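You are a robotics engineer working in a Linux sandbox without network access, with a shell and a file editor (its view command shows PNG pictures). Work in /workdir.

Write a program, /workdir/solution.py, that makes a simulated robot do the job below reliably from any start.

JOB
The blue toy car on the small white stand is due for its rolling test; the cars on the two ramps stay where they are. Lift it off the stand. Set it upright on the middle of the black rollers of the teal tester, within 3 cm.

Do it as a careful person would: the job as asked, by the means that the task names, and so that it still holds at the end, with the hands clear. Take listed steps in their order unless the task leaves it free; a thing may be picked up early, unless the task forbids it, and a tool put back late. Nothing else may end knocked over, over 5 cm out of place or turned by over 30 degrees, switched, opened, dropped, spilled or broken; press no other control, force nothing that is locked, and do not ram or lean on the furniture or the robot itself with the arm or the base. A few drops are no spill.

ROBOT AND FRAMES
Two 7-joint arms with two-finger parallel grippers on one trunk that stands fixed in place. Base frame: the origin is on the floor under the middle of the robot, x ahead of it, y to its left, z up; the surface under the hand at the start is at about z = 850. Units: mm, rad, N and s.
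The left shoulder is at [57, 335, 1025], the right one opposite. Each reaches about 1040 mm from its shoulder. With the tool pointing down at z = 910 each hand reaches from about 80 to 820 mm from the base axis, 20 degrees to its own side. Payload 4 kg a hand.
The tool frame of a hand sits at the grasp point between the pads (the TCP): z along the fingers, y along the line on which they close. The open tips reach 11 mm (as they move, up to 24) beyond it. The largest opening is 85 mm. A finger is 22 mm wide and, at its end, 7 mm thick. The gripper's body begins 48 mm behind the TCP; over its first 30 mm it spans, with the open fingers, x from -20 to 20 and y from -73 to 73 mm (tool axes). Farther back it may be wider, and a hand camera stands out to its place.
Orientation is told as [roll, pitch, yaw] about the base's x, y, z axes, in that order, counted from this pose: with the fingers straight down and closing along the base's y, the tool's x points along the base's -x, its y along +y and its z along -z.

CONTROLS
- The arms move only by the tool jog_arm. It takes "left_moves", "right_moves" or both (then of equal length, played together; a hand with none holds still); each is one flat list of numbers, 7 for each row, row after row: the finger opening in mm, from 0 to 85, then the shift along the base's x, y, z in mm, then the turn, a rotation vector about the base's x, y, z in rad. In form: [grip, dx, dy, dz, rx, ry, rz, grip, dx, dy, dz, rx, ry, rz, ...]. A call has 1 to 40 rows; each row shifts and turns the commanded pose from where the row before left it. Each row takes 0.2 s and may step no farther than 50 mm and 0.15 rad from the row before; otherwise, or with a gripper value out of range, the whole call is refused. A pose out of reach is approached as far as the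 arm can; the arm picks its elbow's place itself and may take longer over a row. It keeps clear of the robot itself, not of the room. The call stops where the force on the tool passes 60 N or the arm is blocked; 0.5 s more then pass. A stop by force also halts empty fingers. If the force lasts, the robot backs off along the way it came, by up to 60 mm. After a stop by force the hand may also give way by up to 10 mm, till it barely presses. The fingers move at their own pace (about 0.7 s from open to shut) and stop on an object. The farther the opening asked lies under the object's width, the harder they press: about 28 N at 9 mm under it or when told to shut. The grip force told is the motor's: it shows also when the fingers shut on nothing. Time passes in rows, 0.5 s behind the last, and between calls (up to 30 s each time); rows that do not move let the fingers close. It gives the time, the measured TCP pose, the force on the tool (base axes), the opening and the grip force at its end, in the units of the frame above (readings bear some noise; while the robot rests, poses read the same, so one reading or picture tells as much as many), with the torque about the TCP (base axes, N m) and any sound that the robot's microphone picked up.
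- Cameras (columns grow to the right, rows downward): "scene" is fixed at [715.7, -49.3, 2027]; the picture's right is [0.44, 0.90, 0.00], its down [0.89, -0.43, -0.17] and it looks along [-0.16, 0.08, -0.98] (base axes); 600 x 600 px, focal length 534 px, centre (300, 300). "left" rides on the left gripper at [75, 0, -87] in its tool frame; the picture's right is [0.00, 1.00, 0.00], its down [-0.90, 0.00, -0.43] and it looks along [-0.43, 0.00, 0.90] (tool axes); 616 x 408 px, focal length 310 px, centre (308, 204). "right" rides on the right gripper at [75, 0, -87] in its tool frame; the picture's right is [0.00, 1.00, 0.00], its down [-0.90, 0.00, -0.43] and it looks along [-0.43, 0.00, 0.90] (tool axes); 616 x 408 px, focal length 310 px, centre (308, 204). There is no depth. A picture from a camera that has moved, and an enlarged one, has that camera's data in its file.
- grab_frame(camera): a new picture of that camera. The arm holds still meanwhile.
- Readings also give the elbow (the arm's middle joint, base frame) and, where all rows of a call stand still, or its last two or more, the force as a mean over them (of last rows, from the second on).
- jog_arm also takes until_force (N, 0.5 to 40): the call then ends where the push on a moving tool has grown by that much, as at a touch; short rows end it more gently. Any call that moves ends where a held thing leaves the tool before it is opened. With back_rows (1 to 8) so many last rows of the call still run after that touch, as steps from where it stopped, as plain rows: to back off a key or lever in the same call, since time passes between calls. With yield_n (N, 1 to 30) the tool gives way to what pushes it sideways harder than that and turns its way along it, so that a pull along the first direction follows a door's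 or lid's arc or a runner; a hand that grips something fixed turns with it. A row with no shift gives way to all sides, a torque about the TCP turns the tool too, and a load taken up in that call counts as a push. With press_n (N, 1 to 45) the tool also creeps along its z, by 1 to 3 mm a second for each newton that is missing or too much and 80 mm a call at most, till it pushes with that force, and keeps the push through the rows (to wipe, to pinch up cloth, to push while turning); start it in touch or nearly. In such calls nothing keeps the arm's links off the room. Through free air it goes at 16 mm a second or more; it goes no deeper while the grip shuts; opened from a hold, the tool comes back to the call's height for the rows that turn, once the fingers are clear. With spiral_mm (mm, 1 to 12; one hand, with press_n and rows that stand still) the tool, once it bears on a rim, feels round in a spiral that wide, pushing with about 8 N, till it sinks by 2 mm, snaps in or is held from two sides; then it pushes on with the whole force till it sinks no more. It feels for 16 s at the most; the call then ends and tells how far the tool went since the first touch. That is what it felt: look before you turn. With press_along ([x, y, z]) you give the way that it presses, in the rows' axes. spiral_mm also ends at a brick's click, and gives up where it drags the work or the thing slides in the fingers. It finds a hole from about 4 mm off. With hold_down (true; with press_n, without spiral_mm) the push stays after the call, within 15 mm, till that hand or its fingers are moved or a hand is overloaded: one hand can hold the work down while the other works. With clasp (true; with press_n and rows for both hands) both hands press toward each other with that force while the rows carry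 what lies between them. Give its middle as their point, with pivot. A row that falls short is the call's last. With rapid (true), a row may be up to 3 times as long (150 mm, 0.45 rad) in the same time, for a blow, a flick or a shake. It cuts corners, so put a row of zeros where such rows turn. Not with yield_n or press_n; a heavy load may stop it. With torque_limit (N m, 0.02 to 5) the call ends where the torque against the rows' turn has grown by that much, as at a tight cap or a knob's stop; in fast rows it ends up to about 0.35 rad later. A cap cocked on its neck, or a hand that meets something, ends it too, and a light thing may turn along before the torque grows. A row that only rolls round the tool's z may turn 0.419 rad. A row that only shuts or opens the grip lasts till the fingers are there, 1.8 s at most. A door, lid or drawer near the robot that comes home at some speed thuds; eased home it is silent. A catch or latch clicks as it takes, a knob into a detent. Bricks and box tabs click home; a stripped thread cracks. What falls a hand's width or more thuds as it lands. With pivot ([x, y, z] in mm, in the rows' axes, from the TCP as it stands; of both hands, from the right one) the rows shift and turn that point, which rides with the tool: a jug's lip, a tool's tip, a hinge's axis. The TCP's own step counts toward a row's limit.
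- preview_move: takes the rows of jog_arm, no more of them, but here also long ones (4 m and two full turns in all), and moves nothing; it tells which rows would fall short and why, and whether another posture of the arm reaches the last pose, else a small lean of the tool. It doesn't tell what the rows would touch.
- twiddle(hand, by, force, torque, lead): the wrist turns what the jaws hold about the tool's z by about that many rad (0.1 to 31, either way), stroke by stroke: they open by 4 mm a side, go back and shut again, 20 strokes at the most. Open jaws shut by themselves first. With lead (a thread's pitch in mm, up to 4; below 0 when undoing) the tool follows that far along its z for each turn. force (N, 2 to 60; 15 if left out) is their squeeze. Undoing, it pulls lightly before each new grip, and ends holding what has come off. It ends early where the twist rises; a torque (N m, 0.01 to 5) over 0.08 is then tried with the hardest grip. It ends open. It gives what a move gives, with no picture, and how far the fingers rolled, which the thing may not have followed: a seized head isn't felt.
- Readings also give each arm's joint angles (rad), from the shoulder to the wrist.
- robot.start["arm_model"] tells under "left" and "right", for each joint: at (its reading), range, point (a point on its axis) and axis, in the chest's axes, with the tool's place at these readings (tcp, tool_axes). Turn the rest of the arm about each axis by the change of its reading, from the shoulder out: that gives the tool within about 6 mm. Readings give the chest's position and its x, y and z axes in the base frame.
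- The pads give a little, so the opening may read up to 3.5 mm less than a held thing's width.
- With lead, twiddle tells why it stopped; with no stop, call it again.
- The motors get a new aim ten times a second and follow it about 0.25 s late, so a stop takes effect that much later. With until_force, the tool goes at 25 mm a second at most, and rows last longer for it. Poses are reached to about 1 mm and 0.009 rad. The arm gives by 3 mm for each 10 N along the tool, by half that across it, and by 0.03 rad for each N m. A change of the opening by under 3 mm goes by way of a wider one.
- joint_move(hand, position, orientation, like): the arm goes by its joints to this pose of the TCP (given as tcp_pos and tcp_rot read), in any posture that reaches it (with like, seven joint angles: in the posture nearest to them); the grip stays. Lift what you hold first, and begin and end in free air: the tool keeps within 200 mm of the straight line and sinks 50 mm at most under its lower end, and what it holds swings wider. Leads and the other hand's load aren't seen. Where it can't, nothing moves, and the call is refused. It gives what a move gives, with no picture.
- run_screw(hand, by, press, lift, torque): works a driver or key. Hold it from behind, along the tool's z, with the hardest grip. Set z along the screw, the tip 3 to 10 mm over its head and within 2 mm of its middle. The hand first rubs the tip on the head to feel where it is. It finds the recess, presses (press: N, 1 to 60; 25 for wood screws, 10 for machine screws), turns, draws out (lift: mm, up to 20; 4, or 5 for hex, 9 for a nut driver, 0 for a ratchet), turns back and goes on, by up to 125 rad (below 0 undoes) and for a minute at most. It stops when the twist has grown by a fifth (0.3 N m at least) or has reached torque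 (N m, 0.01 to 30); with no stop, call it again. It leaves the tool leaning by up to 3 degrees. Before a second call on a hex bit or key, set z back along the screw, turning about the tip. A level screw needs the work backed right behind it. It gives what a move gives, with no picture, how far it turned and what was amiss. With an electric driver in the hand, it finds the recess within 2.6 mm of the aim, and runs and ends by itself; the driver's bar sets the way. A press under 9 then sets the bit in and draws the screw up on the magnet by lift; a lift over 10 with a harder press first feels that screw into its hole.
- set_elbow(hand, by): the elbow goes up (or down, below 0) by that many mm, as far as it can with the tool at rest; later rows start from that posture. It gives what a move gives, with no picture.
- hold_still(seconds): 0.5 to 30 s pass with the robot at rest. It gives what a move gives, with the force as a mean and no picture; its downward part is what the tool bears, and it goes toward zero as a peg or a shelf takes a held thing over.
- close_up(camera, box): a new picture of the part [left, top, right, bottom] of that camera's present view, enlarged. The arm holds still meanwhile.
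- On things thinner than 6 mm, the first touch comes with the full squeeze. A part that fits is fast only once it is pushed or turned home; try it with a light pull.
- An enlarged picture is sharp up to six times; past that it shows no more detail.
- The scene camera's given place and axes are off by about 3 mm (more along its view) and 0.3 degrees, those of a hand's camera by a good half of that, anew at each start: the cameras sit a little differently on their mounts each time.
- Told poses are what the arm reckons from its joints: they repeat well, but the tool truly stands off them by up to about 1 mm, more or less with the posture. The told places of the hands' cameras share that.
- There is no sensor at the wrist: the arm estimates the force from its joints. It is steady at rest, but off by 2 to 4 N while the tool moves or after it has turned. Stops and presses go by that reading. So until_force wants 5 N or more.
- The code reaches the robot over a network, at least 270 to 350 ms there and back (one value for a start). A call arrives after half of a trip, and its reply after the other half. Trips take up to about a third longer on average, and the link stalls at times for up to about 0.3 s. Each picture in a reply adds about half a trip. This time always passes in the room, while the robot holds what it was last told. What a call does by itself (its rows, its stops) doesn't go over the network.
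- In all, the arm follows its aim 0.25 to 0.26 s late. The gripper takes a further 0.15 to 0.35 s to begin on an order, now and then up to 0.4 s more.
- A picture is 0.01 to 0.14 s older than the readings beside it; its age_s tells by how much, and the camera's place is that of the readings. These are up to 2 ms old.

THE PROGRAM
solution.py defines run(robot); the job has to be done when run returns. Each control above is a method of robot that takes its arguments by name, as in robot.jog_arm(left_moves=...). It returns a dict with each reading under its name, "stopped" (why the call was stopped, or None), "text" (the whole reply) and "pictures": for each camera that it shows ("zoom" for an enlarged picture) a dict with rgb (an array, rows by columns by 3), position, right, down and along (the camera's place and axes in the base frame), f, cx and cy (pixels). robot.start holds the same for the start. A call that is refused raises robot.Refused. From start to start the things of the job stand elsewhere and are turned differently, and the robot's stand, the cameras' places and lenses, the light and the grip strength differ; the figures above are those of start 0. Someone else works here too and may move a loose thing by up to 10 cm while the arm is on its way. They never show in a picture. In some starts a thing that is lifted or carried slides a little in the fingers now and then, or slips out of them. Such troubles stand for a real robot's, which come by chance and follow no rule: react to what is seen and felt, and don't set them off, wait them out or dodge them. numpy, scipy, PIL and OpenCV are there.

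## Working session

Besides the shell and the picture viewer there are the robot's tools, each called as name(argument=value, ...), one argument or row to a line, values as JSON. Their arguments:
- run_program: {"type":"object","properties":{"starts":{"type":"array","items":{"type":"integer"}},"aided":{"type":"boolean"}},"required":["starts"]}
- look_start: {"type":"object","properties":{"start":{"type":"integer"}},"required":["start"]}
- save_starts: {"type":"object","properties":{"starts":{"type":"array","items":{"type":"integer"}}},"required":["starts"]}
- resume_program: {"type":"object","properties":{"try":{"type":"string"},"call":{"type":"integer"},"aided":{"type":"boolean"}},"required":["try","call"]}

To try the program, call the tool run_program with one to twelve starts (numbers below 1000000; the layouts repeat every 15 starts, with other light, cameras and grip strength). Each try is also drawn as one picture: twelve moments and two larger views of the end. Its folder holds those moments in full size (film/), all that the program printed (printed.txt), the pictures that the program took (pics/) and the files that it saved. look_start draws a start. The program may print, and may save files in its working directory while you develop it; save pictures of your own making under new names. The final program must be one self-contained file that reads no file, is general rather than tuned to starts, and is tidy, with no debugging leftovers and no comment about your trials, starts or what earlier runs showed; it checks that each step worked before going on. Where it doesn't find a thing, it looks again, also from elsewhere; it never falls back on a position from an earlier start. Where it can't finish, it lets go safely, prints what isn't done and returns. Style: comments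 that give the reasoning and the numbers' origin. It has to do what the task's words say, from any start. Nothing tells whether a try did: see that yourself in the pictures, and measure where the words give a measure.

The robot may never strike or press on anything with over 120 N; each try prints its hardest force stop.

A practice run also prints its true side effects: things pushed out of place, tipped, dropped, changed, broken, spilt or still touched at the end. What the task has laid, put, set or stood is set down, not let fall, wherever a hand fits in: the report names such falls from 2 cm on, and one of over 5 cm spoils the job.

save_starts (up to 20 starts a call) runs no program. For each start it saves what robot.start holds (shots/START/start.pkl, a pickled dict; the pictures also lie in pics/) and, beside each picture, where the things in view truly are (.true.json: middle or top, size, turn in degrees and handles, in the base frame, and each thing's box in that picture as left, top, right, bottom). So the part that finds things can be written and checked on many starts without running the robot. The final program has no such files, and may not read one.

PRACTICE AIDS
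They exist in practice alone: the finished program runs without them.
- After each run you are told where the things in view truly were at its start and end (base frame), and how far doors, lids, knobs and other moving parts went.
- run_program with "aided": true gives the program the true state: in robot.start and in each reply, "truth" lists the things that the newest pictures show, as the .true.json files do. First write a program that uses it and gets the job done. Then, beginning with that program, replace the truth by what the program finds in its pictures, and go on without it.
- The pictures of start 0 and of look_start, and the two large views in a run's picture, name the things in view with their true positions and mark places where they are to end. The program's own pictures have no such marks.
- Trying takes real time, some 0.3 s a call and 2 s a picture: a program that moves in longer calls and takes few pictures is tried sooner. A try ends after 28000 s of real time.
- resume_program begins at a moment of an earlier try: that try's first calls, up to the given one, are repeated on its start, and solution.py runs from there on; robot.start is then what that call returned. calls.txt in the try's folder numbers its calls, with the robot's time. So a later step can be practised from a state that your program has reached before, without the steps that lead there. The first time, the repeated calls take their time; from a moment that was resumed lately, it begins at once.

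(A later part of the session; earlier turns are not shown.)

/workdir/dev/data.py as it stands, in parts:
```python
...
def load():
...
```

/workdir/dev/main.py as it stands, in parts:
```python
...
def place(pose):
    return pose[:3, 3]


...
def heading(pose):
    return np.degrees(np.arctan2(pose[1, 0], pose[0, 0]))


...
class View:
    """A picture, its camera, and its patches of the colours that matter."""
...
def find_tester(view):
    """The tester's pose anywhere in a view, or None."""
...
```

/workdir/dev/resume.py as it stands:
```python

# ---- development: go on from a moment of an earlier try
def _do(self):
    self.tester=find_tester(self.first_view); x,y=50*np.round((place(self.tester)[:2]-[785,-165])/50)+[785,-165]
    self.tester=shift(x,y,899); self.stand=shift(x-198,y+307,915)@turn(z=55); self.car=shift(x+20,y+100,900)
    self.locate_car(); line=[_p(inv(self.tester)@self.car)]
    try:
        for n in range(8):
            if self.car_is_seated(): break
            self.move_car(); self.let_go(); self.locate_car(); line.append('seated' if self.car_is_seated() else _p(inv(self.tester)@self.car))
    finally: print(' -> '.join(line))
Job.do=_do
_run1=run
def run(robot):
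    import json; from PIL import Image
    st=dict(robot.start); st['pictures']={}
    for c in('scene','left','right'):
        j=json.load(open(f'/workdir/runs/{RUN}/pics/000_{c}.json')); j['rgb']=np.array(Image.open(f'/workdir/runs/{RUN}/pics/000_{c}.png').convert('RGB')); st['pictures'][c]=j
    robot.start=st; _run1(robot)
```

```bash
cd /workdir && sed -n 1,330p dev/main.py
```

```text
"""Move the blue toy car from its stand onto the rollers of the teal tester.

The scene camera finds the car and the tester roughly; the working hand's camera then measures
them by fitting their shapes to their coloured outlines. The hand grips the car across its doors,
checks by eye how it hangs in the fingers, sets it down by touch and looks at the result. A car
that was moved or has slipped out is found anew, righted if need be, and taken on from there.

Poses are 4 x 4 matrices in the base frame. Lengths are in mm, angles in degrees unless named.
"""
from collections import namedtuple
from itertools import product

import cv2
import numpy as np
from numpy.linalg import inv, norm
from scipy import ndimage, optimize
from scipy.spatial.transform import Rotation


class GiveUp(Exception):
    """The job cannot go on; the message tells why."""


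# ---------------------------------------------------------------------------------------- poses

def shift(x, y, z):
    pose = np.eye(4)
    pose[:3, 3] = x, y, z
    return pose


def turn(x=0.0, y=0.0, z=0.0):
    """The turn by this rotation vector."""
    pose = np.eye(4)
    pose[:3, :3] = cv2.Rodrigues(np.radians([x, y, z]))[0]
    return pose


def place(pose):
    return pose[:3, 3]


def carried(pose, points):
    """Points given in the frame of a pose, in the base frame."""
    return np.asarray(points, float) @ pose[:3, :3].T + place(pose)


def heading(pose):
    return np.degrees(np.arctan2(pose[1, 0], pose[0, 0]))


def tilt(pose):
    return np.degrees(np.arccos(np.clip(pose[2, 2], -1, 1)))


def at_height(pose, z):
    return shift(0, 0, z - pose[2, 3]) @ pose


def levelled(pose):
    return shift(*place(pose)) @ turn(z=heading(pose))


def way(start, end):
    """The shift and the rotation vector (rad) from one pose to another, in base axes."""
    spin = Rotation.from_matrix(end[:3, :3] @ start[:3, :3].T).as_rotvec()
    return place(end) - place(start), spin


def close_to(a, b, mm, degrees):
    step, spin = way(a, b)
    return norm(step) < mm and np.degrees(norm(spin)) < degrees


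def leaning(lean):
    """The tool with its fingers down, leant so that they point toward +x."""
    return turn(y=180 - lean)


def backed_off(tool, distance):
    return tool @ shift(0, 0, -distance)


# --------------------------------------------------------------------------------------- shapes

def ring(front, rear, half_width, z_front, z_rear, corner_x, corner_y):
    """Points round a rectangle with rounded corners; a few such rings span a convex body."""
    arc = np.linspace(0, np.pi / 2, 7)
    return np.vstack([
        np.c_[x - outward * corner_x * (1 - np.cos(arc)),
              side * (half_width - corner_y * (1 - np.sin(arc))), np.full(len(arc), z)]
        for x, z, outward in ((front, z_front, -1), (rear, z_rear, 1)) for side in (-1, 1)])


BENCH_Z = 850  # given; only a first guess for the fits, which measure heights themselves

# The car, 164 x 84 x 54, as triangulated from pictures. Origin in the middle of the body, x toward
# the rear, z up.
ROOF = np.vstack([ring(-4.2, 37, 28.4, 26.6, 24.4, 12, 5),
                  ring(-5.2, 40.3, 28.1, 29.4, 28.8, 12, 6)])
CAR = np.vstack([ring(-81.4, 82.2, 38.4, -23.1, -24.5, 17, 23),
                 ring(-80.9, 80.6, 39.7, -6.7, 3.3, 15, 21),
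                 ring(-78.2, 80.6, 40.7, -2.1, -0.6, 21, 18),
                 ring(-64, 58.8, 32.2, 8.3, 17.2, 13, 15), ROOF])
SCREWS = np.array([[-32.9, 0, 11.2], [24.1, 0, 30.3]])  # the red heads on bonnet and roof
FLOOR = np.array(list(product((-75.6, 79.3), (-28.3, 28.3), [-25])))
SILLS = np.array(list(product((-29, 30), (-38, 38), [-25])))
TYRE = np.array([(16 * np.cos(a), y, 16 * np.sin(a))
                 for y, a in product((-4.5, 4.5), np.radians(np.arange(0, 360, 22.5)))])

# Each part with its colour and the side from which it shows in front of the body.
BLUE, YELLOW, BLACK = 1, 2, 3
PARTS = [(CAR, BLUE, (0, 0, 0)), (ROOF, YELLOW, (0, 0, 1)),
         (FLOOR, BLACK, (0, 0, -1)), (SILLS, BLACK, (0, 0, -1))]
PARTS += [(TYRE + (x, 37 * side, -18), BLACK, (0, side, -1))
          for x, side in product((-49.3, 50.7), (-1, 1))]
WHOLE_CAR = np.vstack([shape for shape, _, _ in PARTS])

# The ways in which the car comes to rest: on its wheels, on the tyres' flanks, on a shoulder and
# the roof's edge; and upside down on the roof and the bonnet, or on the roof and its screw.
AT_REST = [turn(x=roll) for roll in (0, 90, -90, 116, -116)]
AT_REST += [turn(y=pitch) @ turn(x=180) for pitch in (-22, -6)]

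# The tester's teal housing and rails, measured likewise. Origin on the deck in the middle of the
# rollers, x away from the buttons. Each axle of the car has a pair of rollers, 50 from the middle.
TESTER = np.vstack([ring(-195, 98.3, 67.4, -33, -33, 4, 4),
                    ring(-195, 98.3, 67.4, -18, -18, 4, 4),
                    ring(-97, 98, 65, 8, 8, 3, 3)])
DECK_HEIGHT = 49  # over the bench
TESTER_TOP = 17   # the blocks on the rails, over the deck
SEAT_HEIGHT = 35  # the car's origin over the deck, with its wheels between the rollers

# Opposite corners of boxes that the gripper keeps out of. The stand's is about the car on it.
HOUSING_BOX = np.array([(-198, -70, -60), (101, 70, -10)])
RAILS_BOX = np.array([(-198, -63, -10), (101, 63, 9)])  # buttons included; touch guards the last 2
STAND_BOX = np.array([(-93, -47, -80), (93, 47, -24)])

# The hand camera's given mount: its right, down and viewing axes and its place in the tool frame.
MOUNT = shift(75, 0, -87.2) @ turn(y=-25.5) @ turn(z=90)

# Edges of an open finger pad that the hand camera sees against the room, in the tool frame: from,
# to, outward. The pad is 22 wide and 7 thick and ends 11 beyond the TCP, with rounded corners.
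PAD_EDGES = [((10.2, 44, 9.1), (10.2, 48.5, 9.1), (0, 0, 1)),
             ((7, 42.6, 11.3), (-6, 42.6, 11.3), (0, 0, 1)),
             ((-11, 42.6, 5), (-11, 42.6, -5), (-1, 0, 0)),
             ((-11, 42.6, -7), (-11, 42.6, -20), (-1, 0, 0))]


def standing_on(car, z):
    """The car moved up or down so that its lowest point is at this height."""
    return shift(0, 0, z - carried(car, WHOLE_CAR)[:, 2].min()) @ car


def gripper(opening):
    """The outer corners of the fingertips, knuckles, camera and wrist, in the tool frame."""
    half = opening / 2
    tip = 11 + (85 - opening) / 3  # the tips swing outward as they close
    corners = [(11, half + 7, tip), (-11, half + 7, tip), (20, half + 31, -48),
               (-20, half + 31, -48), (100, 22, -80), (47, 47, -130), (-47, 47, -130)]
    return np.vstack([corners, np.multiply(corners, [1, -1, 1])])


# --------------------------------------------------------------------------------------- seeing

# An outline is described by how far it extends in each of these directions of the picture. That
# depends only on its convex hull, so windows, wheel arches and highlights do not matter.
DIRECTIONS = np.array([[np.cos(a), np.sin(a)] for a in np.radians(np.arange(0, 360, 7.5))])


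def patches(mask, least=12):
    """The pixels (column, row) of each connected patch, largest first, specks left out."""
    mask = cv2.morphologyEx(mask.astype(np.uint8), cv2.MORPH_CLOSE, np.ones((3, 3)))
    mask = cv2.morphologyEx(mask, cv2.MORPH_OPEN, np.ones((3, 3)))
    labels, _ = ndimage.label(mask)
    found = [np.c_[columns, rows] for rows, columns
             in ndimage.value_indices(labels, ignore_value=0).values() if len(rows) >= least]
    return sorted(found, key=len, reverse=True)


class View:
    """A picture, its camera, and its patches of the colours that matter."""

    def __init__(self, picture):
        self.camera = shift(*picture["position"])
        self.camera[:3, :3] = Rotation.from_matrix(
            np.c_[picture["right"], picture["down"], picture["along"]]).as_matrix()
        self.focal = picture["f"]
        self.centre = np.array([picture["cx"], picture["cy"]]) - 0.5  # to pixel middles
        self.size = np.array(picture["rgb"].shape[1::-1])

        # The pale bench fills most of the bright part of any view. Dividing by its colour takes
        # out the camera's cast and exposure.
        rgb = cv2.GaussianBlur(picture["rgb"].astype(np.float32), (0, 0), 0.7)
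        high, low = rgb.max(2), rgb.min(2)
        pale = (low > 0.68 * high) & (high < 250) & (high > 0.5 * np.percentile(high, 95))
        white = np.median(rgb[pale], axis=0) if pale.any() else np.float32(200)
        hue, colour, self.light = cv2.split(cv2.cvtColor(rgb / white, cv2.COLOR_RGB2HSV))

        # The paint then has the hue 209, the tester 190 and the roof 46.
        lit = self.light > 0.22
        blue = lit & (hue > 200) & (hue < 222) & (colour > 0.45)
        yellow = lit & (hue > 32) & (hue < 70) & (colour > 0.28)
        black = (self.light < 0.5) & (colour < 0.3)
        self.colours = np.select([blue, yellow, black], [BLUE, YELLOW, BLACK]).astype(np.uint8)
        self.blue, self.yellow = patches(blue), patches(yellow)
        self.teal = patches(lit & (hue > 170) & (hue < 200) & (colour > 0.22))
        self.red = patches(lit & ((hue > 335) | (hue < 12)) & (colour > 0.4))
        self.bare = (self.light > 0.5) & (colour < 0.2)  # the bench, also in soft shadow

    def project(self, points):
        local = (points - place(self.camera)) @ self.camera[:3, :3]
        return self.centre + self.focal * local[..., :2] / np.maximum(local[..., 2:], 1)

    def on_level(self, pixels, z):
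        """Where the rays of these pixels come down to a height; far off if they never do."""
        rays = np.c_[(pixels - self.centre) / self.focal, np.ones(len(pixels))]
        rays = rays @ self.camera[:3, :3].T
        return place(self.camera) + rays * (z - self.camera[2, 3]) / np.minimum(rays[:, 2:], -0.01)

    def pixel_size(self, point):
        return max((point - place(self.camera)) @ self.camera[:3, 2], 1) / self.focal

    def inside(self, pixels):
        return ((pixels > 2) & (pixels < self.size - 3)).all(axis=-1)

    def extents(self, pixels):
        """How far the pixels extend in each direction, and where the frame does not cut them."""
        along = pixels @ DIRECTIONS.T
        return along.max(0), self.inside(pixels[along.argmax(0)])

    def within(self, found, points, margin):
        """Those patches whose middle lies in the outline of these points, give or take mm."""
        hull = cv2.convexHull(self.project(points).astype(np.float32))
        limit = -margin / self.pixel_size(points.mean(0))
        return [p for p in found if cv2.pointPolygonTest(hull, tuple(p.mean(0)), True) > limit]

    def clipped(self, found, points, margin):
        """The parts of patches that lie in the outline of these points, give or take mm."""
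        hull = cv2.convexHull(self.project(points).round().astype(np.int32))
        rim = int(2 * margin / self.pixel_size(points.mean(0))) + 1
        region = cv2.fillConvexPoly(np.zeros(self.light.shape, np.uint8), hull, 1)
        region = cv2.polylines(region, [hull], True, 1, rim) > 0
        kept = [pixels[region[pixels[:, 1], pixels[:, 0]]] for pixels in found]
        return [pixels for pixels in kept if len(pixels)]


def fit(view, guess, slack, outlines, marks=()):
    """The pose at which shapes best match their pixels, and the misfit (about 1 if they do).

    outlines pairs each shape with its pixels; marks are points that show as red spots. slack says
    how far the guess may be off: along its x, y and z, then about them.
    """
    seen = [(shape, *view.extents(cv2.convexHull(pixels.astype(np.int32))[:, 0]))
            for shape, pixels in outlines]
    noise = 0.7 + 0.4 / view.pixel_size(place(guess))  # px: blur, plus 0.4 mm for the shapes
    spots = []

    def moved(by):
        return guess @ shift(*by[:3]) @ turn(*by[3:])

    def gaps(pose):
        found = [2 * (view.project(carried(pose, mark)) - spot) for mark, spot in spots]
        for shape, extents, whole in seen:
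            expected, visible = view.extents(view.project(carried(pose, shape)))
            found.append((expected - extents - 0.3) * (whole & visible))  # 0.3: a pixel's rim
        return np.concatenate(found) / noise

    def residuals(by, tolerance):
        gap = gaps(moved(by))  # gaps beyond the tolerance count less: a finger may hide a part
        return np.r_[gap / (1 + (gap / tolerance) ** 2) ** 0.35, by / slack]

    by = optimize.least_squares(residuals, np.zeros(6), x_scale=slack, args=[8], max_nfev=30).x
    for mark in marks:
        expected = view.project(carried(moved(by), mark))
        middles = [(p.min(0) + p.max(0)) / 2 for p in view.red]
        spots += [(mark, spot) for spot in middles  # a screw's head has a radius of 4.5
                  if norm(spot - expected) * view.pixel_size(place(guess)) < 4.5][:1]
    by = optimize.least_squares(residuals, by, x_scale=slack, args=[1.5], max_nfev=30).x
    gap = np.abs(gaps(moved(by)))
    gap = gap[gap > 0]
    return moved(by), np.minimum(gap, 10).mean() if len(gap) >= 12 else np.inf


def long_axis(points):
    """The heading in which points on a level spread most."""
    x, y = np.linalg.eigh(np.cov(points[:, :2].T))[1][:, 1]
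    return np.degrees(np.arctan2(y, x))


STANDING = 60   # tilted by more than this, the car's paint no longer shows its outline
GOOD_FIT = 2.0  # outlines that miss by twice their noise on average belong to something else
LEVEL = np.array([30, 30, 10, 0.1, 0.1, 20])    # slack of a thing that stands level
ANYHOW = np.array([30, 30, 15, 15, 15, 20])     # of one that may be propped up
GRIPPED = np.array([10, 0.5, 10, 0.2, 3, 0.2])  # flat pads let a thing only slide and pitch


def fit_tester(view, guess):
    """The tester's pose near a guess, or None."""
    pose = guess
    for margin in (40, 10):  # the black blocks cut the teal rails into several patches
        parts = view.within(view.teal, carried(pose, TESTER), margin)
        if not parts:
            return None
        pose, misfit = fit(view, pose, LEVEL, [(TESTER, np.vstack(parts))])

    def brightness(x, z):
        spots = view.project(carried(pose, [(x, y, z) for y in range(-30, 31, 10)]))
        return np.median(ndimage.map_coordinates(view.light, spots.T[::-1], order=1))

    # The outline is much the same either way round. The four rollers settle it: they are about a
    # quarter as bright as the deck between them, the teal nearly two thirds.
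    black = max(brightness(x, -1) for x in (-63, -37, 37, 63)) < 0.5 * brightness(0, 0)
    return pose if misfit < GOOD_FIT and black else None


def find_tester(view):
    """The tester's pose anywhere in a view, or None."""
    z = BENCH_Z + DECK_HEIGHT
    parts = [view.on_level(patch, z) for patch in view.teal]
    for part in parts[:3]:
        # No part is farther from another than the housing is long.
        points = np.vstack([p for p in parts if norm(p.mean(0) - part.mean(0)) < 290])
        for flip in (0, 180):  # most of the teal is at the end with the buttons
            guess = shift(*points.mean(0)) @ turn(z=long_axis(points) + flip) @ shift(85, 0, 0)
            pose = fit_tester(view, guess)
            if pose is not None:
                return pose
    return None
```

```bash
cd /workdir && sed -n 330,680p dev/main.py
```

```text
def fit_car(view, guess, slack, margins):
    """The car's pose near a guess, and its misfit.

    A spare roof on the bench may adjoin the car's own in the picture. So each round of the fit
    counts yellow only within its margin of where the roof is expected.
    """
    pose = guess
    for margin in margins:
        body = view.within(view.blue, carried(pose, CAR), 3)
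        if not body:
            return pose, np.inf
        expected = carried(pose, ROOF)
        roof = view.within(view.clipped(view.yellow, expected, margin), expected, margin / 3)
        outlines = [(CAR, np.vstack(body + roof))] + ([(ROOF, np.vstack(roof))] if roof else [])
        pose, misfit = fit(view, pose, slack, outlines, SCREWS)
    return pose, misfit


def compare(view, car):
    """Draw the car at a pose: how many pixels it covers, and the share right in each colour."""
    eye, drawn = place(inv(car) @ view.camera), np.zeros_like(view.colours)
    for shape, colour, _ in sorted(PARTS, key=lambda part: (eye - part[0].mean(0)) @ part[2]):
        hull = cv2.convexHull((16 * view.project(carried(car, shape))).astype(np.int32))
        cv2.fillConvexPoly(drawn, hull, colour, shift=4)  # in sixteenths of a pixel
    wanted, seen = drawn[drawn > 0], view.colours[drawn > 0]
    return len(wanted), np.bincount(wanted[wanted == seen], minlength=4) / max(len(wanted), 1)


def match_car(view, guesses):
    """The best of some poses, once each is slid and turned on its level to match the colours.

    The best is that whose right pixels outnumber the wrong ones by most. This is coarser than a
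    fit of the outline, but shadows and things beside the car do not mislead it.
    """
    def cost(pose):
        covered, shares = compare(view, pose)
        return covered * (0.5 - shares.sum())

    def settle(pose, step):
        def slid(by):
            return levelled(pose) @ shift(*by[:2], 0) @ turn(z=by[2]) @ inv(levelled(pose)) @ pose

        options = {"initial_simplex": step * np.eye(4, 3), "xatol": step / 20, "fatol": np.inf}
        return slid(optimize.minimize(lambda by: cost(slid(by)), np.zeros(3), method="Nelder-Mead",
                                      bounds=[(-3 * step, 3 * step)] * 3, options=options).x)

    return settle(min((settle(guess, 15) for guess in guesses), key=cost), 4)


def looks_right(view, car, colour):
    """Whether the picture agrees with the car's drawing, this colour included.

    Windows, hubs and lamps are not drawn and take up to a third of the pixels. The roof makes up
    6 % even from the side, the paint 2 % even from below; half of that has to show.
    """
    _, shares = compare(view, car)
    return shares.sum() > 0.6 and shares[colour] > {YELLOW: 0.03, BLUE: 0.01}[colour]


def fit_standing_car(view, guesses):
    """The pose of a car that stands more or less upright near one of the guesses, or None."""
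    fits = [fit_car(view, match_car(view, [guess]), ANYHOW, (6, 3, 2)) for guess in guesses]
    # The body alone fits either way round, so the roof has to be there.
    fits = [(pose, misfit) for pose, misfit in fits
            if misfit < GOOD_FIT and tilt(pose) < STANDING and looks_right(view, pose, YELLOW)]
    if not fits:
        return None
    # One view tells tilt less well than place, so a more level pose wins if it fits about as well.
    pose, misfit = min(fits, key=lambda found: found[1] + tilt(found[0]) / 30)
    level, level_misfit = fit_car(view, levelled(pose), LEVEL, [3])
    return level if level_misfit < misfit + 0.15 else pose


def fit_fallen_car(view, guess):
    """The pose of a car that lies on the bench along a guess, on its side or roof, or None."""
    pose = match_car(view, [standing_on(levelled(guess) @ turn(z=flip) @ attitude, BENCH_Z)
                            for attitude, flip in product(AT_REST, (0, 180))])
    return pose if tilt(pose) > STANDING and looks_right(view, pose, BLUE) else None


def find_car(view, near=None):
    """The pose of the car that stands alone, or None: those on the ramps stand in close rows.

    Without near, the whole car has to stand in view. With near, a pose at which it was last seen,
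    it may lie in any way within 300 of that, as it will after being moved by 10 cm or a fall.
    """
    z = BENCH_Z + 50
    blue = [view.on_level(patch, z) for patch in view.blue]
    areas = [len(points) * view.pixel_size(points.mean(0)) ** 2 for points in blue]
    cars = [points.mean(0) for points, area in zip(blue, areas) if area > 1200]  # a tenth of one
    for patch, points, area in zip(view.blue, blue, areas):
        middle = points.mean(0)
        wanted = view.inside(patch).all() if near is None else norm(middle - place(near)) < 300
        # Blue within a car's length is the same car; up to half a length more, the next in a row.
        in_a_row = any(170 < norm(other - middle) < 260 for other in cars)
        if in_a_row or not wanted or area < 200:  # from below, only a bumper may show
            continue
        points = np.vstack([p for p in blue if norm(p.mean(0) - middle) < 170])
        along = turn(z=long_axis(points))
        local = carried(inv(along), points)
        guess = along @ shift(*(local.min(0) + local.max(0)) / 2)
        pose = fit_standing_car(view, [guess, guess @ turn(z=180)])
        if pose is None and near is not None:
            pose = fit_fallen_car(view, guess)
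        if pose is not None:
            return pose
    return None


def find_free_spots(view):
    """Bare places on the bench with room for the car in any heading: its half diagonal is 92."""
    bare = cv2.medianBlur(view.bare.astype(np.uint8), 5)
    room = ndimage.distance_transform_edt(np.pad(bare, 1))[1:-1, 1:-1]
    room *= (view.camera[2, 3] - BENCH_Z) / view.focal
    return view.on_level(np.argwhere(room > 115)[:, ::-1], BENCH_Z)


def mount_error(view, brightest):
    """How far a hand's camera sits off its given mount, in tool axes.

    The open fingers clear the car by 2 a side, and the mount is off by as much. But the pads' place
    on the tool is known: the true mount is the one that puts their edges where dark meets bright.
    """
    tool = view.camera @ inv(MOUNT)
    points, normals = [], []
    for edge in PAD_EDGES:
        for side in (-1, 1):
            start, end, outward = np.array(edge) * [1, side, 1]
            a, b, out = view.project(carried(tool, [start, end, start + outward]))
            normal = np.array([a[1] - b[1], b[0] - a[0]]) / norm(b - a)
            points += list(np.linspace(start, end, 7))
            normals += [normal * np.sign(normal @ (out - a))] * 7
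    points, normals = np.array(points), np.array(normals)

    def contrast(errors, span):
        pixels = view.project(carried(tool, points - errors[..., None, :]))
        outer, inner = (ndimage.map_coordinates(brightest, (pixels + s * normals).T[::-1], order=1)
                        for s in (span, -span))
        return (outer - inner).mean(0)

    grid = np.mgrid[-7:8, -7:8, -7:8].reshape(3, -1).T  # four times the usual error
    rough = grid[contrast(grid, 2).argmax()]
    return optimize.minimize(lambda error: -contrast(error, 1), rough, method="Nelder-Mead",
                             options={"initial_simplex": rough + 0.7 * np.eye(4, 3)}).x


# --------------------------------------------------------------------------------------- moving

OPEN, SHUT = 85, 0
SHUT_TIP = 24    # beyond the TCP; given
MAX_ROWS = 40    # of one call
ROW_TURN = 0.1   # rad; 0.15 are allowed
FAST, STEADY, SLOW = 35, 22, 5  # mm a row: in free air, with the car, feeling for a touch
TRAVEL_Z = BENCH_Z + 240  # fingertips clear the bench's tallest thing, a screwdriver of 213
ELBOW_Z = TRAVEL_Z + 100  # so does the forearm, 100 thick, which sinks by 70 as the hand goes in
# The given reach of 1040, split at the wrist as in the arm's model, less 15 to keep the elbow bent.
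WRIST, WRIST_REACH = 310, 715


class Hand:
    """One arm with its gripper and camera."""

    def __init__(self, robot, side):
        self.robot, self.side = robot, side
        self.outward = 1 if side == "left" else -1
        self.shoulder = shift(57, 335 * self.outward, 1025)  # given
        self.opening = OPEN
        self.pose = self._read(robot.start)
        self.brightest = View(robot.start["pictures"][side]).light
        self.mount_error = np.zeros(3)

    def _read(self, reply):
        """Note the fingers' width and the elbow's height, and return the measured pose."""
        self.width = reply[f"{self.side}_grip_width"]
        self.elbow_z = reply[f"{self.side}_elbow"][2]
        roll, pitch, yaw = np.degrees(reply[f"{self.side}_tcp_rot"])
        return (shift(*reply[f"{self.side}_tcp_pos"])
                @ turn(z=yaw) @ turn(y=pitch) @ turn(x=roll) @ leaning(0))

    def _moves(self, rows):
        return {f"{self.side}_moves": [float(v) for row in rows for v in (self.opening, *row)]}

    def _legs(self, poses):
        return [np.concatenate(way(a, b)) for a, b in zip((self.pose, *poses), poses)]

    def bearing(self, pose):
        """The heading from the shoulder to a pose."""
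        x, y, _ = place(pose) - place(self.shoulder)
        return np.degrees(np.arctan2(y, x))

    def is_long_enough(self, *poses):
        return all(norm(way(self.shoulder, backed_off(p, WRIST))[0]) < WRIST_REACH for p in poses)

    def overhead(self, pose):
        """The pose raised over everything on the bench, and drawn in till the arm gets there."""
        pose = at_height(pose, max(pose[2, 3], TRAVEL_Z))
        x, y, _ = place(self.shoulder) - place(pose)
        nearer = (shift(share * x, share * y, 0) @ pose for share in np.arange(0, 0.5, 0.02))
        return next(filter(self.is_long_enough, nearer), pose)

    def route(self, target, *onward):
        """A way to a pose from which the arm can go on through further ones, or None.

        Longer ways lead overhead. If the wrist would meet its stop, it first rolls a third of a
        turn, so that it then goes the other way round.
        """
        start, end = self.overhead(self.pose), self.overhead(target)
        for roll in (0, 120, -120):
            path = [start @ turn(z=roll), end, target]
            if roll == 0 and close_to(start, end, 120, 30):
                path = [target]
            reply = self.robot.preview_move(**self._moves(self._legs([*path, *onward])))
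            if "fall short" not in reply["text"]:
                return path
        return None

    def travel(self, target):
        path = self.route(target)
        return path is not None and self.move(*path)

    def move(self, *poses, step=FAST, **options):
        """Go through the poses in straight lines; tell whether the hand got to the last."""
        rows = []
        for leg in self._legs(poses):
            count = int(max(norm(leg[:3]) / step, norm(leg[3:]) / ROW_TURN)) + 1
            rows += [leg / count] * count
        for first in range(0, len(rows), MAX_ROWS):
            reply = self.robot.jog_arm(**self._moves(rows[first:first + MAX_ROWS]), **options)
            if reply["stopped"]:
                break
        measured = self._read(reply)
        arrived = not reply["stopped"] and close_to(measured, poses[-1], 5, 3)
        self.pose = poses[-1] if arrived else measured  # the next rows count from here
        return arrived

    def park(self):
        """Swing out to the hand's own side, away from the work and the scene camera's view.

        Should it stay short of that, the other arm's previews still keep clear of it.
        """
        if self.bearing(self.pose) * self.outward < 15:
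            spot = self.shoulder @ turn(z=20 * self.outward) @ shift(300, 0, 0)
            self.travel(at_height(spot, TRAVEL_Z + 40) @ leaning(0))

    def keep_elbow_up(self):
        """Raise a low elbow; tell whether it is up, which a much twisted wrist does not allow."""
        if self.elbow_z < ELBOW_Z:
            self._read(self.robot.set_elbow(hand=self.side, by=ELBOW_Z + 50 - self.elbow_z))
        return self.elbow_z >= ELBOW_Z

    def set_fingers(self, opening):
        self.opening = opening
        self._read(self.robot.jog_arm(**self._moves([np.zeros(6)])))

    def holds_something(self):
        return self.opening == SHUT and self.width > 25  # half of the car's thinnest way

    def look(self):
        """A new view from this hand, with the camera's mount corrected."""
        view = View(self.robot.grab_frame(camera=self.side)["pictures"][self.side])
        # Counting the next move from this very reading cancels the arm's own error of place.
        self.pose = view.camera @ inv(MOUNT)
        if self.width > OPEN - 0.5:
            # Only the fingers stay dark in all views, so dark things behind them drop out.
            self.brightest = np.maximum(self.brightest, view.light)
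            self.mount_error = mount_error(view, np.minimum(self.brightest, 1))
        view.camera = self.pose @ shift(*self.mount_error) @ MOUNT
        return view


# ------------------------------------------------------------------------------------- gripping

# The tool's pose in the car's frame, the car's width there, the fingers' opening around it, and
# the rolls about its long axis with which the car can be put down from this grip.
Grip = namedtuple("Grip", "pose width opening rolls")

# Leans of the tool, from the nose's side if above 0. Straight down, the tester is out of reach;
# past 40, the gripper's body meets the car.
LEANS = (30, 40, 15, -30, -40, -15, 0)


def grips(car):
    """The ways to hold the car from the side that is up, the best first."""
    roll = 90 * round(np.degrees(np.arctan2(car[2, 1], car[2, 2])) / 90)

    def around(middle, width, opening, leans, rolls):
        """Grips with the middle of the pads' last 22 at this point, the camera on either side."""
        swing = (OPEN - width) / 3
        for lean, flip in product(leans, (0, 180)):
            pose = shift(*middle) @ turn(x=-roll) @ leaning(lean) @ turn(z=flip + 180 * (lean < 0))
            yield Grip(backed_off(pose, swing), width, opening, rolls)

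    if roll == 0:
        # Across the doors, as deep as the stand's lips allow, since the car may slide. From the
        # rear the gripper's body leans over the roof, so the pads stay farther back and higher.
        yield from around((0, 0, -7), 81, OPEN, LEANS[:3], [0])
        yield from around((10, 0, -3), 81, OPEN, LEANS[3:], [0])
        # Across the cabin the fingers need no room beside the car, and can lean more for reach.
        yield from around((15, 0, 27), 58, 72, LEANS + (55, -55, 70, -70), [0])
    elif abs(roll) == 90:
        # Across roof and floor. Within 55 of upright, the car settles on its wheels.
        yield from around((10, 12 * np.sign(roll), 3), 56, 80, LEANS, [38 * np.sign(roll)])
    else:
        # From its roof it gets as far as its side, once tipped by more than 40.
        yield from around((0, 0, -7), 81, OPEN, LEANS, [132, -132])


# -------------------------------------------------------------------------------------- the job

CLEARANCE = 20  # under the carried tyres, enough for the car to slide a little
OVERVIEW = 170  # this far back from its grip, the hand sees the car even if it was moved
HOVER = 50      # this far back, the fingertips are just over the car's shoulders
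COMMON_REACH = np.array([660, 0, BENCH_Z])  # both arms just get here with the tool upright
STROKE = 100    # the top of a car on its side goes 90 till it is past its balance
ATTEMPTS = 20   # the car may slip out several times running, and a fallen one takes a few moves


class Job:
    def __init__(self, robot):
        self.robot = robot
        self.first_view = View(robot.start["pictures"]["scene"])
        self.hands = [Hand(robot, "right"), Hand(robot, "left")]
        self.hand = self.hands[0]
        self.tester = None
        self.car = None     # where it was last seen
        self.stand = None   # where it was first gripped
        self.held = None    # its pose in the tool's frame while it is gripped
        self.blocked = []   # tool poses at which a grip has failed

    def do(self):
        self.tester = self.search("the tester", find_tester, self.first_view)
        self.car = self.search("the car on the stand", find_car, self.first_view)
        if self.tester[1, 3] > 0:
            self.hands.reverse()
        self.use(self.hands[0])
        self.measure_tester()
        for _ in range(ATTEMPTS):
            self.move_car()
            self.let_go()
            self.locate_car()
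            if self.car_is_seated():
                off = norm(place(inv(self.tester) @ self.car)[:2])
                print(f"Done: the car stands on the rollers, {off:.0f} mm from their middle.")
                return
            print("The car is not on the rollers yet; going on from where it is now.")
        raise GiveUp(f"{ATTEMPTS} attempts failed")

    def use(self, hand):
        self.hand = hand
        for other in self.hands:
```

```bash
cd /workdir && sed -n 680,960p dev/main.py; cat dev/b.sh
```

```text
        for other in self.hands:
            if other is not hand:
                other.park()

    # Looking.

    def scene_view(self):
        return View(self.robot.grab_frame(camera="scene")["pictures"]["scene"])

    def search(self, name, find, *views_at_hand):
        """Look for a thing from above, then so with the arms aside, then with the hand."""
        def views():
            yield from views_at_hand
            yield self.scene_view()
            for hand in self.hands:
                hand.park()
            yield self.scene_view()
            for bearing in (0, 25, 50):
                swung = self.hand.shoulder @ turn(z=-bearing * self.hand.outward)
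                if self.hand.travel(at_height(swung @ shift(560, 0, 0), TRAVEL_Z) @ leaning(15)):
                    yield self.hand.look()

        for view in views():
            pose = find(view)
            if pose is not None:
                return pose
        raise GiveUp(f"{name} is nowhere to be seen")

    def look_closer(self, point, bearing, find):
        """What the hand finds round a point, which it sees above its fingers; or None."""
        for back, lean in ((105, 15), (130, 22), (160, 30)):
            tool = shift(*point) @ turn(z=bearing) @ shift(-back, 0, 0) @ leaning(lean)
            if self.hand.travel(at_height(tool, TRAVEL_Z)):
                pose = find(self.hand.look())
                if pose is not None:
                    return pose
        return None

    def measure_tester(self):
        """The rails leave the car 8 a side, less than the scene camera may be off: look closer.

        The tester is screwed to the bench, so one measurement lasts.
        """
        rough = self.tester
        middle = carried(rough, (TESTER.min(0) + TESTER.max(0)) / 2)
        along = (heading(rough) + 90) % 180 - 90
        self.tester = self.look_closer(middle, along, lambda view: fit_tester(view, rough))
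        if self.tester is None:
            raise GiveUp("the hand's camera does not see the tester's rollers free")

    def locate_car(self):
        """Find the car anew; it may have been moved or have fallen since the last look."""
        view, last = self.hand.look(), self.car
        if tilt(last) > STANDING:
            pose = fit_fallen_car(view, last)
        else:  # a car that was let go aslant will have settled on its wheels
            pose = fit_standing_car(view, [last] if tilt(last) < 10 else [last, levelled(last)])
        if pose is None:
            rough = self.search("the car", lambda other: find_car(other, last))
            pose = self.look_closer(place(rough), self.hand.bearing(rough),
                                    lambda other: find_car(other, rough))
            pose = rough if pose is None else pose
        self.car = pose

    def locate_held_car(self):
        """See how the car hangs in the fingers."""
        view = self.hand.look()
        self.car = self.hand.pose @ self.held
        # The cars on the ramps show right behind this one, which slides out along the fingers.
        # What is left of them beside its cabin doubles the misfit.
        slid = self.hand.pose @ shift(0, 0, 20) @ self.held
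        room = np.vstack([carried(self.car, CAR), carried(slid, CAR)])
        view.blue = view.clipped(view.blue, room, 4)
        view.yellow = view.clipped(view.yellow, room, 4)
        pose, misfit = fit_car(view, self.car, GRIPPED, (20, 4))
        if misfit < 2 * GOOD_FIT:
            self.car, self.held = pose, inv(self.hand.pose) @ pose

    def car_is_seated(self):
        """Level, in line and with the wheels down between the rollers: far inside the 3 cm."""
        car = inv(self.tester) @ self.car
        x, y, z = place(car)
        in_line = abs(car[1, 0]) < np.sin(np.radians(10))
        return np.hypot(x, y) < 12 and abs(z - SEAT_HEIGHT) < 6 and tilt(car) < 6 and in_line

    # Planning.

    def on_bench(self, car):
        return standing_on(car, self.tester[2, 3] - DECK_HEIGHT)

    def aloft(self, car):
        """The car just high enough to pass over the tester, so that it cannot fall far."""
        return standing_on(car, self.tester[2, 3] + TESTER_TOP + CLEARANCE)

    def has_room(self, car, grip):
        """Whether the gripper, on its way to this grip, misses the bench, tester and stand."""
        points = np.vstack([carried(backed_off(car @ grip.pose, back), gripper(grip.opening))
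                            for back in (0, 15, 30, HOVER)])
        boxes = [(self.tester, HOUSING_BOX), (self.tester, RAILS_BOX), (self.stand, STAND_BOX)]
        for frame, (low, high) in boxes:
            if frame is not None:
                local = carried(inv(frame), points)
                if ((low < local) & (local < high)).all(axis=1).any():
                    return False
        return points[:, 2].min() > self.tester[2, 3] - DECK_HEIGHT + 5

    def seats(self, grip):
        """The car's poses on the rollers, either way round, if this grip holds it upright."""
        seat = self.tester @ shift(0, 0, SEAT_HEIGHT)
        return [seat, seat @ turn(z=180)] if 0 in grip.rolls else []

    def free_spot(self, near):
        spots = find_free_spots(self.first_view)
        if not len(spots):
            raise GiveUp("the bench has no room to grip the car anew")
        return spots[norm(spots - near, axis=1).argmin()]

    def stopovers(self, grip):
        """Poses on a free spot that both arms reach; first those in line with the tester.

        They are 8 too high, since a fingertip under the tipped car may touch down first.
        """
        spot = shift(*self.free_spot(COMMON_REACH)) @ turn(z=heading(self.tester))
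        return [shift(0, 0, 8) @ self.on_bench(spot @ turn(z=yaw + flip) @ turn(x=roll))
                for yaw, flip, roll in product((0, 30, -30, 60, -60), (0, 180), grip.rolls)]

    def plan(self):
        """Choose a hand; return its way to the car, a grip and a goal, or None.

        The goal is the rollers if possible, else a stopover for a better grip or the other hand.
        A grip that has failed is not tried again, nor a fourth one at the same place.
        """
        for goals, hand, grip in product((self.seats, self.stopovers), self.hands, grips(self.car)):
            tool = self.car @ grip.pose
            failed = [other for other in self.blocked if norm(way(tool, other)[0]) < 20]
            if len(failed) >= 3 or any(close_to(tool, other, 20, 5) for other in failed):
                continue
            picking = [backed_off(tool, OVERVIEW), tool, self.aloft(self.car) @ grip.pose]
            if not (hand.is_long_enough(*picking) and self.has_room(self.car, grip)):
                continue
            for goal in goals(grip):
                placing = [self.aloft(goal) @ grip.pose, goal @ grip.pose]
                if hand.is_long_enough(*placing) and self.has_room(goal, grip):
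                    self.use(hand)
                    path = hand.route(*picking, *placing)
                    if path is not None:
                        return path, grip, goal
        return None

    def plan_tipping(self):
        """The way to a point over the car, and a stroke across it: away from what hems it in."""
        car = levelled(self.car)
        top = shift(*place(car)[:2], carried(self.car, WHOLE_CAR)[:, 2].max())
        spot = self.free_spot(0.75 * place(car) + 0.25 * COMMON_REACH)
        stroke = shift(*np.copysign(STROKE, carried(inv(car), spot)[1]) * car[:3, 1])
        for lean, hand in product((15, 30, 45, 60), self.hands):
            tool = backed_off(top @ turn(z=hand.bearing(top)) @ leaning(lean), SHUT_TIP)
            poses = [shift(0, 0, CLEARANCE) @ tool, tool, stroke @ tool,
                     stroke @ backed_off(tool, OVERVIEW - HOVER)]
            if tilt(self.car) > STANDING and hand.is_long_enough(*poses):
                self.use(hand)
                path = hand.route(*poses)
                if path is not None:
                    return path, stroke
        raise GiveUp("neither hand finds a way to grip or move the car")

    # Handling.

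    def move_car(self):
        """Take the car to its next goal; break off as soon as a step has not worked."""
        plan = self.plan()
        if plan is None:
            self.tip_car()
            return
        path, grip, goal = plan
        hand, planned = self.hand, self.car
        if hand.move(*path) and hand.keep_elbow_up():
            self.locate_car()
            if not (close_to(self.car, planned, 40, 20) and self.has_room(self.car, grip)):
                return
            if self.pick(grip):
                self.blocked = []
                if self.carry(grip, goal):
                    self.set_down(goal)
                return
        self.blocked.append(self.car @ grip.pose)

    def tip_car(self):
        """Roll or slide an overturned car that no grip fits, by a stroke of the shut fingertips."""
        path, stroke = self.plan_tipping()
        hand = self.hand
        hand.set_fingers(SHUT)
        if hand.move(*path) and hand.keep_elbow_up():
            middle = at_height(hand.pose, self.car[2, 3] + SHUT_TIP)
            if not hand.move(middle, step=SLOW, until_force=6):
                hand.move(stroke @ hand.pose, step=SLOW, press_n=8, press_along=[0, 0, -1])
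                self.car, self.blocked = stroke @ self.car, []

    def pick(self, grip):
        """Line up over the car by eye and grip it; tell whether the fingers hold it as meant."""
        hand = self.hand
        hand.opening = grip.opening
        for _ in range(4):
            if not hand.move(backed_off(self.car @ grip.pose, HOVER), step=STEADY):
                return False
            self.locate_car()
            hover = backed_off(self.car @ grip.pose, HOVER)
            if not close_to(hand.pose, hover, 20, 15):
                return False
            # The doors leave the fingers 2 a side, so the sideways error has to be small.
            if abs((inv(hover) @ hand.pose)[1, 3]) < 1.0 and close_to(hand.pose, hover, 4, 2):
                break
        # 8 N is twice what the force reading is off by in motion.
        hand.move(hover, self.car @ grip.pose, step=SLOW, until_force=8)
        if not close_to(hand.pose, self.car @ grip.pose, 6, 3):
            return False
        hand.set_fingers(SHUT)
        self.held = inv(grip.pose)
        if self.stand is None:
            self.stand = self.car
        return abs(hand.width - grip.width) < 8

    def carry(self, grip, goal):
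        """Lift the car and bring it over its goal; tell whether it is there, still well held."""
        hand = self.hand
        for below in (self.car, goal):
            arrived = hand.move(self.aloft(below) @ inv(self.held), step=STEADY)
            self.car = hand.pose @ self.held
            if not arrived or abs(hand.width - grip.width) >= 8:
                return False
            if 0 in grip.rolls:  # a fallen car needs no exact place; touch will do for it
                self.locate_held_car()
        return True

    def set_down(self, goal):
        """Lower the car until something bears it; aiming a little too deep makes sure of that."""
        hand = self.hand
        for depth in (4, 8, 12, 16):
            before, target = hand.pose, shift(0, 0, -depth) @ goal @ inv(self.held)
            free = hand.move(at_height(target, before[2, 3]), target, step=SLOW, until_force=6)
            self.car = hand.pose @ self.held
            # A stop well above the goal may be an error of the force reading; a real one repeats.
            borne = self.car[2, 3] < goal[2, 3] + 5 or hand.pose[2, 3] > before[2, 3] - 3
            if (borne and not free) or not hand.holds_something():
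                break
        self.held = None

    def let_go(self):
        """Open the fingers, though never on a car in mid-air, and draw back to see the car."""
        hand = self.hand
        if self.held is not None and hand.holds_something():
            self.set_down(self.on_bench(hand.pose @ self.held))
        self.held = None
        if hand.holds_something():
            hand.set_fingers(min(hand.width + 14, OPEN))
        distance = OVERVIEW - (inv(hand.pose) @ self.car)[2, 3]
        if distance > 30 and hand.pose[2, 3] < TRAVEL_Z - 30:
            hand.move(backed_off(hand.pose, min(distance, OVERVIEW)), step=STEADY)
        if hand.opening != OPEN:
            hand.set_fingers(OPEN)
        hand.keep_elbow_up()


def run(robot):
    job = Job(robot)
    try:
        job.do()
    except (GiveUp, robot.Refused) as reason:
        if job.hand.opening != OPEN:
            job.let_go()
        print(f"Not done: the car is not set on the rollers ({reason}).")
#!/bin/bash
cd /workdir
case $1 in
 resume) (cat dev/main.py; echo "RUN='$2'"; cat dev/resume.py dev/trace.py) > solution.py;;
 stage) cat dev/main.py dev/aid.py dev/stage3.py dev/trace.py > solution.py;;
 trace) cat dev/main.py dev/trace.py > solution.py;;
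 final) cp dev/main.py solution.py;;
esac
python -c "import solution"
```

```bash
cd /workdir && python -c "
from PIL import Image
a=[Image.open(f'shots/{s}/pics/000_scene.png') for s in (224,228)]
m=Image.new('RGB',(1200,600)); m.paste(a[0],(0,0)); m.paste(a[1],(600,0)); m.save('/tmp/m.png')"; cat dev/offline.py; cat dev/trace.py
```

```text
import sys,pickle,json,time,glob; sys.path.insert(0,"dev")
from main import *
np.set_printoptions(suppress=True,precision=1,linewidth=200)
E=[]
for f in sorted(glob.glob('shots/*/start.pkl')):
    d=pickle.load(open(f,'rb')); T=json.load(open(f.replace('start.pkl','pics/000_scene.true.json')))['things']
    t=time.process_time(); v=View(d['pictures']['scene']); a=find_tester(v); b=find_car(v); t=time.process_time()-t
    if a is None or b is None: print(f,'FAIL',a is None,b is None); continue
    E.append(np.r_[place(a)-T[1]['top'],heading(a),place(b)-T[0]['centre'],heading(b)-55,tilt(b),t])
E=np.array(E); print(len(E),'mean',E.mean(0),'\nmax',np.abs(E).max(0))


# ---- development trace
_log=[]
def _p(P): return None if P is None else f"{np.round(place(P),1).tolist()} h{heading(P):.1f} t{tilt(P):.1f}"
def _wrap(cls,name,after):
    f=getattr(cls,name)
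    def g(self,*a,**k):
        r=f(self,*a,**k); _log.append(f"  {name}: {r if isinstance(r,(bool,np.bool_)) else ''} {after(self)}"); return r
    setattr(cls,name,g)
_wrap(Job,'locate_car',lambda s:_p(s.car)); _wrap(Job,'measure_tester',lambda s:_p(s.tester)+str(s.hand.mount_error.round(1)))
_wrap(Job,'locate_held_car',lambda s:f"{_p(s.car)} held {None if s.held is None else np.round(place(s.held),1)}")
_plan=Job.plan
def _plan2(self):
    r=_plan(self)
    if r is None: _log.append('  PLAN none'); return r
    g=r[1]; _log.append(f"  PLAN {self.hand.side} w{g.width} z{g.pose[:3,2].round(2)} x{g.pose[:3,0].round(2)} legs{len(r[0])} goal {_p(r[2])}"); return r
Job.plan=_plan2
class _R:
    def __init__(s,r): s.r=r; s.start=r.start; s.Refused=r.Refused; s.n=0
    def __getattr__(s,n):
        def g(**k):
            r=getattr(s.r,n)(**k); s.n+=1; s.last=r
            if n in('jog_arm','joint_move','set_elbow'):
                h=k.get('hand') or ('left' if 'left_moves' in k else 'right')
                ex=[l for l in r['text'].split('\n') if not l.startswith(('left','right','chest','time_s','hardest','stops so'))]
                _log.append(f"{s.n} {r['time_s']} {h[0]} {'ELB ' if n=='set_elbow' else ''}{r[h+'_tcp_pos']} {r[h+'_tcp_rot']} F{r[h+'_contact_force']} w{r[h+'_grip_width']} g{r[h+'_grip_force']} e{r[h+'_elbow'][2]:.0f} q{np.round(r[h+'_joint angles'],1).tolist()} {[e[:130] for e in ex] or ''}")
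            elif n=='preview_move' and 'short' in r['text']: _log.append(f"{s.n} {r['text'][:150]}")
            elif n=='grab_frame' and 'truth' in r: _log.append(f"{s.n} truth {[(t['centre'],t['yaw']+90,t['tilt']) for t in r['truth'] if t['name']=='toy car' and t['centre'][1]<520]}")
            return r
        return g
_run=run
def run(robot):
    try: _run(_R(robot))
    finally: open('trace.txt','w').write('\n'.join(_log)+'\n')
```

View /tmp/m.png

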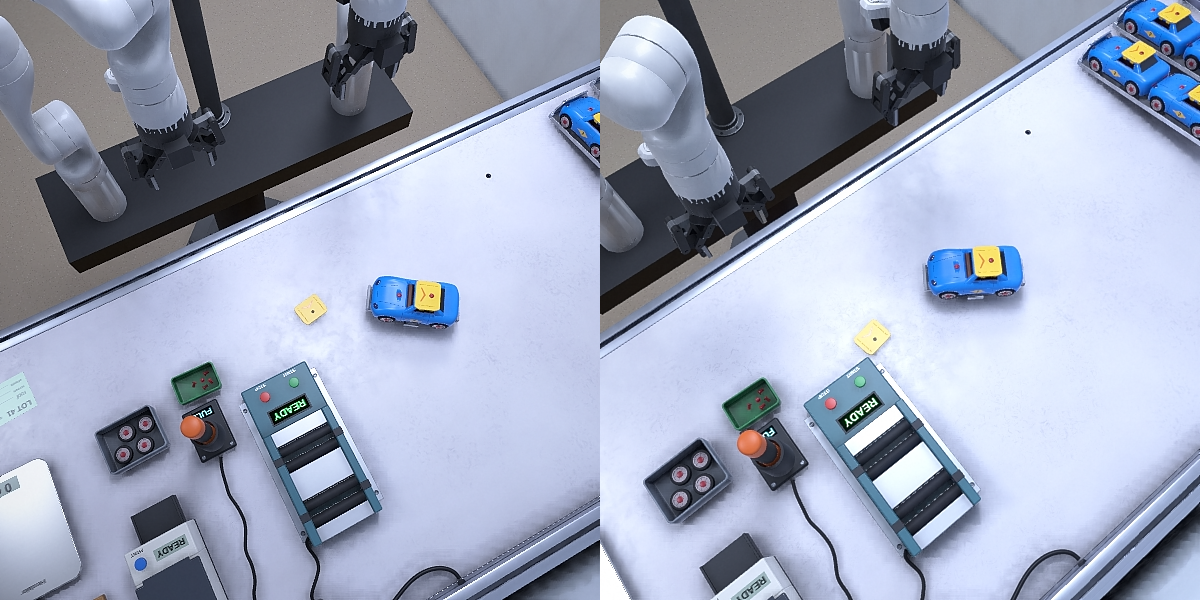

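```bash
cd /workdir && export OMP_NUM_THREADS=1 && cat > dev/t224.py <<'E'
import sys,pickle,json,glob; sys.path.insert(0,"dev")
from main import *
import main
from PIL import Image
np.set_printoptions(suppress=True,precision=2,linewidth=200)
ims=[]
for s in (224,228):
    d=pickle.load(open(f'shots/{s}/start.pkl','rb')); T=json.load(open(f'shots/{s}/pics/000_scene.true.json'))['things']
    v=View(d['pictures']['scene'])
    f0=main.fit
    def f(*a,**k):
        r=f0(*a,**k); print('  fit',place(r[0]),heading(r[0]).round(1),r[1]); return r
    main.fit=f
    print(s,T[1]['top'],[len(p) for p in v.teal]); print(find_tester(v)); main.fit=f0
    im=d['pictures']['scene']['rgb'].copy()
    for p in v.teal: im[p[:,1],p[:,0]]=(255,0,255)
    ims.append(np.hstack([d['pictures']['scene']['rgb'][340:580,180:400],im[340:580,180:400]]))
Image.fromarray(np.hstack(ims)).resize((1760,480),0).save('/tmp/m.png')
E
python dev/t224.py
```

```text
224 [835.0, -165.0, 899.0] [1723, 535, 472, 455, 272, 234, 30, 12]
  fit [ 740.41 -165.55  881.93] 179.8 3.9751499252786657
  fit [ 741.12 -164.57  888.62] -179.9 2.106029268777206
  fit [ 834.77 -164.9   892.04] -0.2 2.0945345700478324
  fit [ 834.87 -164.92  891.17] -0.1 2.0932634605226568
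  fit [ 740.41 -165.55  881.93] 179.8 3.9751499252786657
  fit [ 741.12 -164.57  888.62] -179.9 2.106029268777206
  fit [ 834.77 -164.9   892.04] -0.2 2.0945345700478324
  fit [ 834.87 -164.92  891.17] -0.1 2.0932634605226568
  fit [ 740.41 -165.54  881.94] 179.8 3.9753373182130374
  fit [ 741.12 -164.57  888.62] -179.9 2.1060184490918683
  fit [ 834.77 -164.9   892.05] -0.2 2.0944661799595656
  fit [ 834.87 -164.92  891.17] -0.1 2.093262962704027
None
228 [835.0, -165.0, 899.0] [1248, 665, 520, 357, 290, 127, 84, 14, 14, 12]
  fit [ 746.36 -171.64  887.13] -179.6 2.5606453078518494
  fit [ 746.35 -171.66  886.53] -179.6 2.571311230107851
  fit [ 840.9  -172.12  897.4 ] -0.2 2.394666468042038
  fit [ 840.9  -172.12  897.32] -0.2 2.396399045058202
  fit [ 746.36 -171.64  887.13] -179.6 2.5606453078518494
  fit [ 746.35 -171.66  886.53] -179.6 2.571311230107851
  fit [ 840.9  -172.12  897.4 ] -0.2 2.394666468042038
  fit [ 840.9  -172.12  897.32] -0.2 2.396399045058202
  fit [ 746.36 -171.64  887.13] -179.6 2.5606453078518494
  fit [ 746.35 -171.66  886.53] -179.6 2.571311230107851
  fit [ 840.9  -172.12  897.4 ] -0.2 2.394666468042038
  fit [ 840.9  -172.12  897.32] -0.2 2.396399045058202
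None
```

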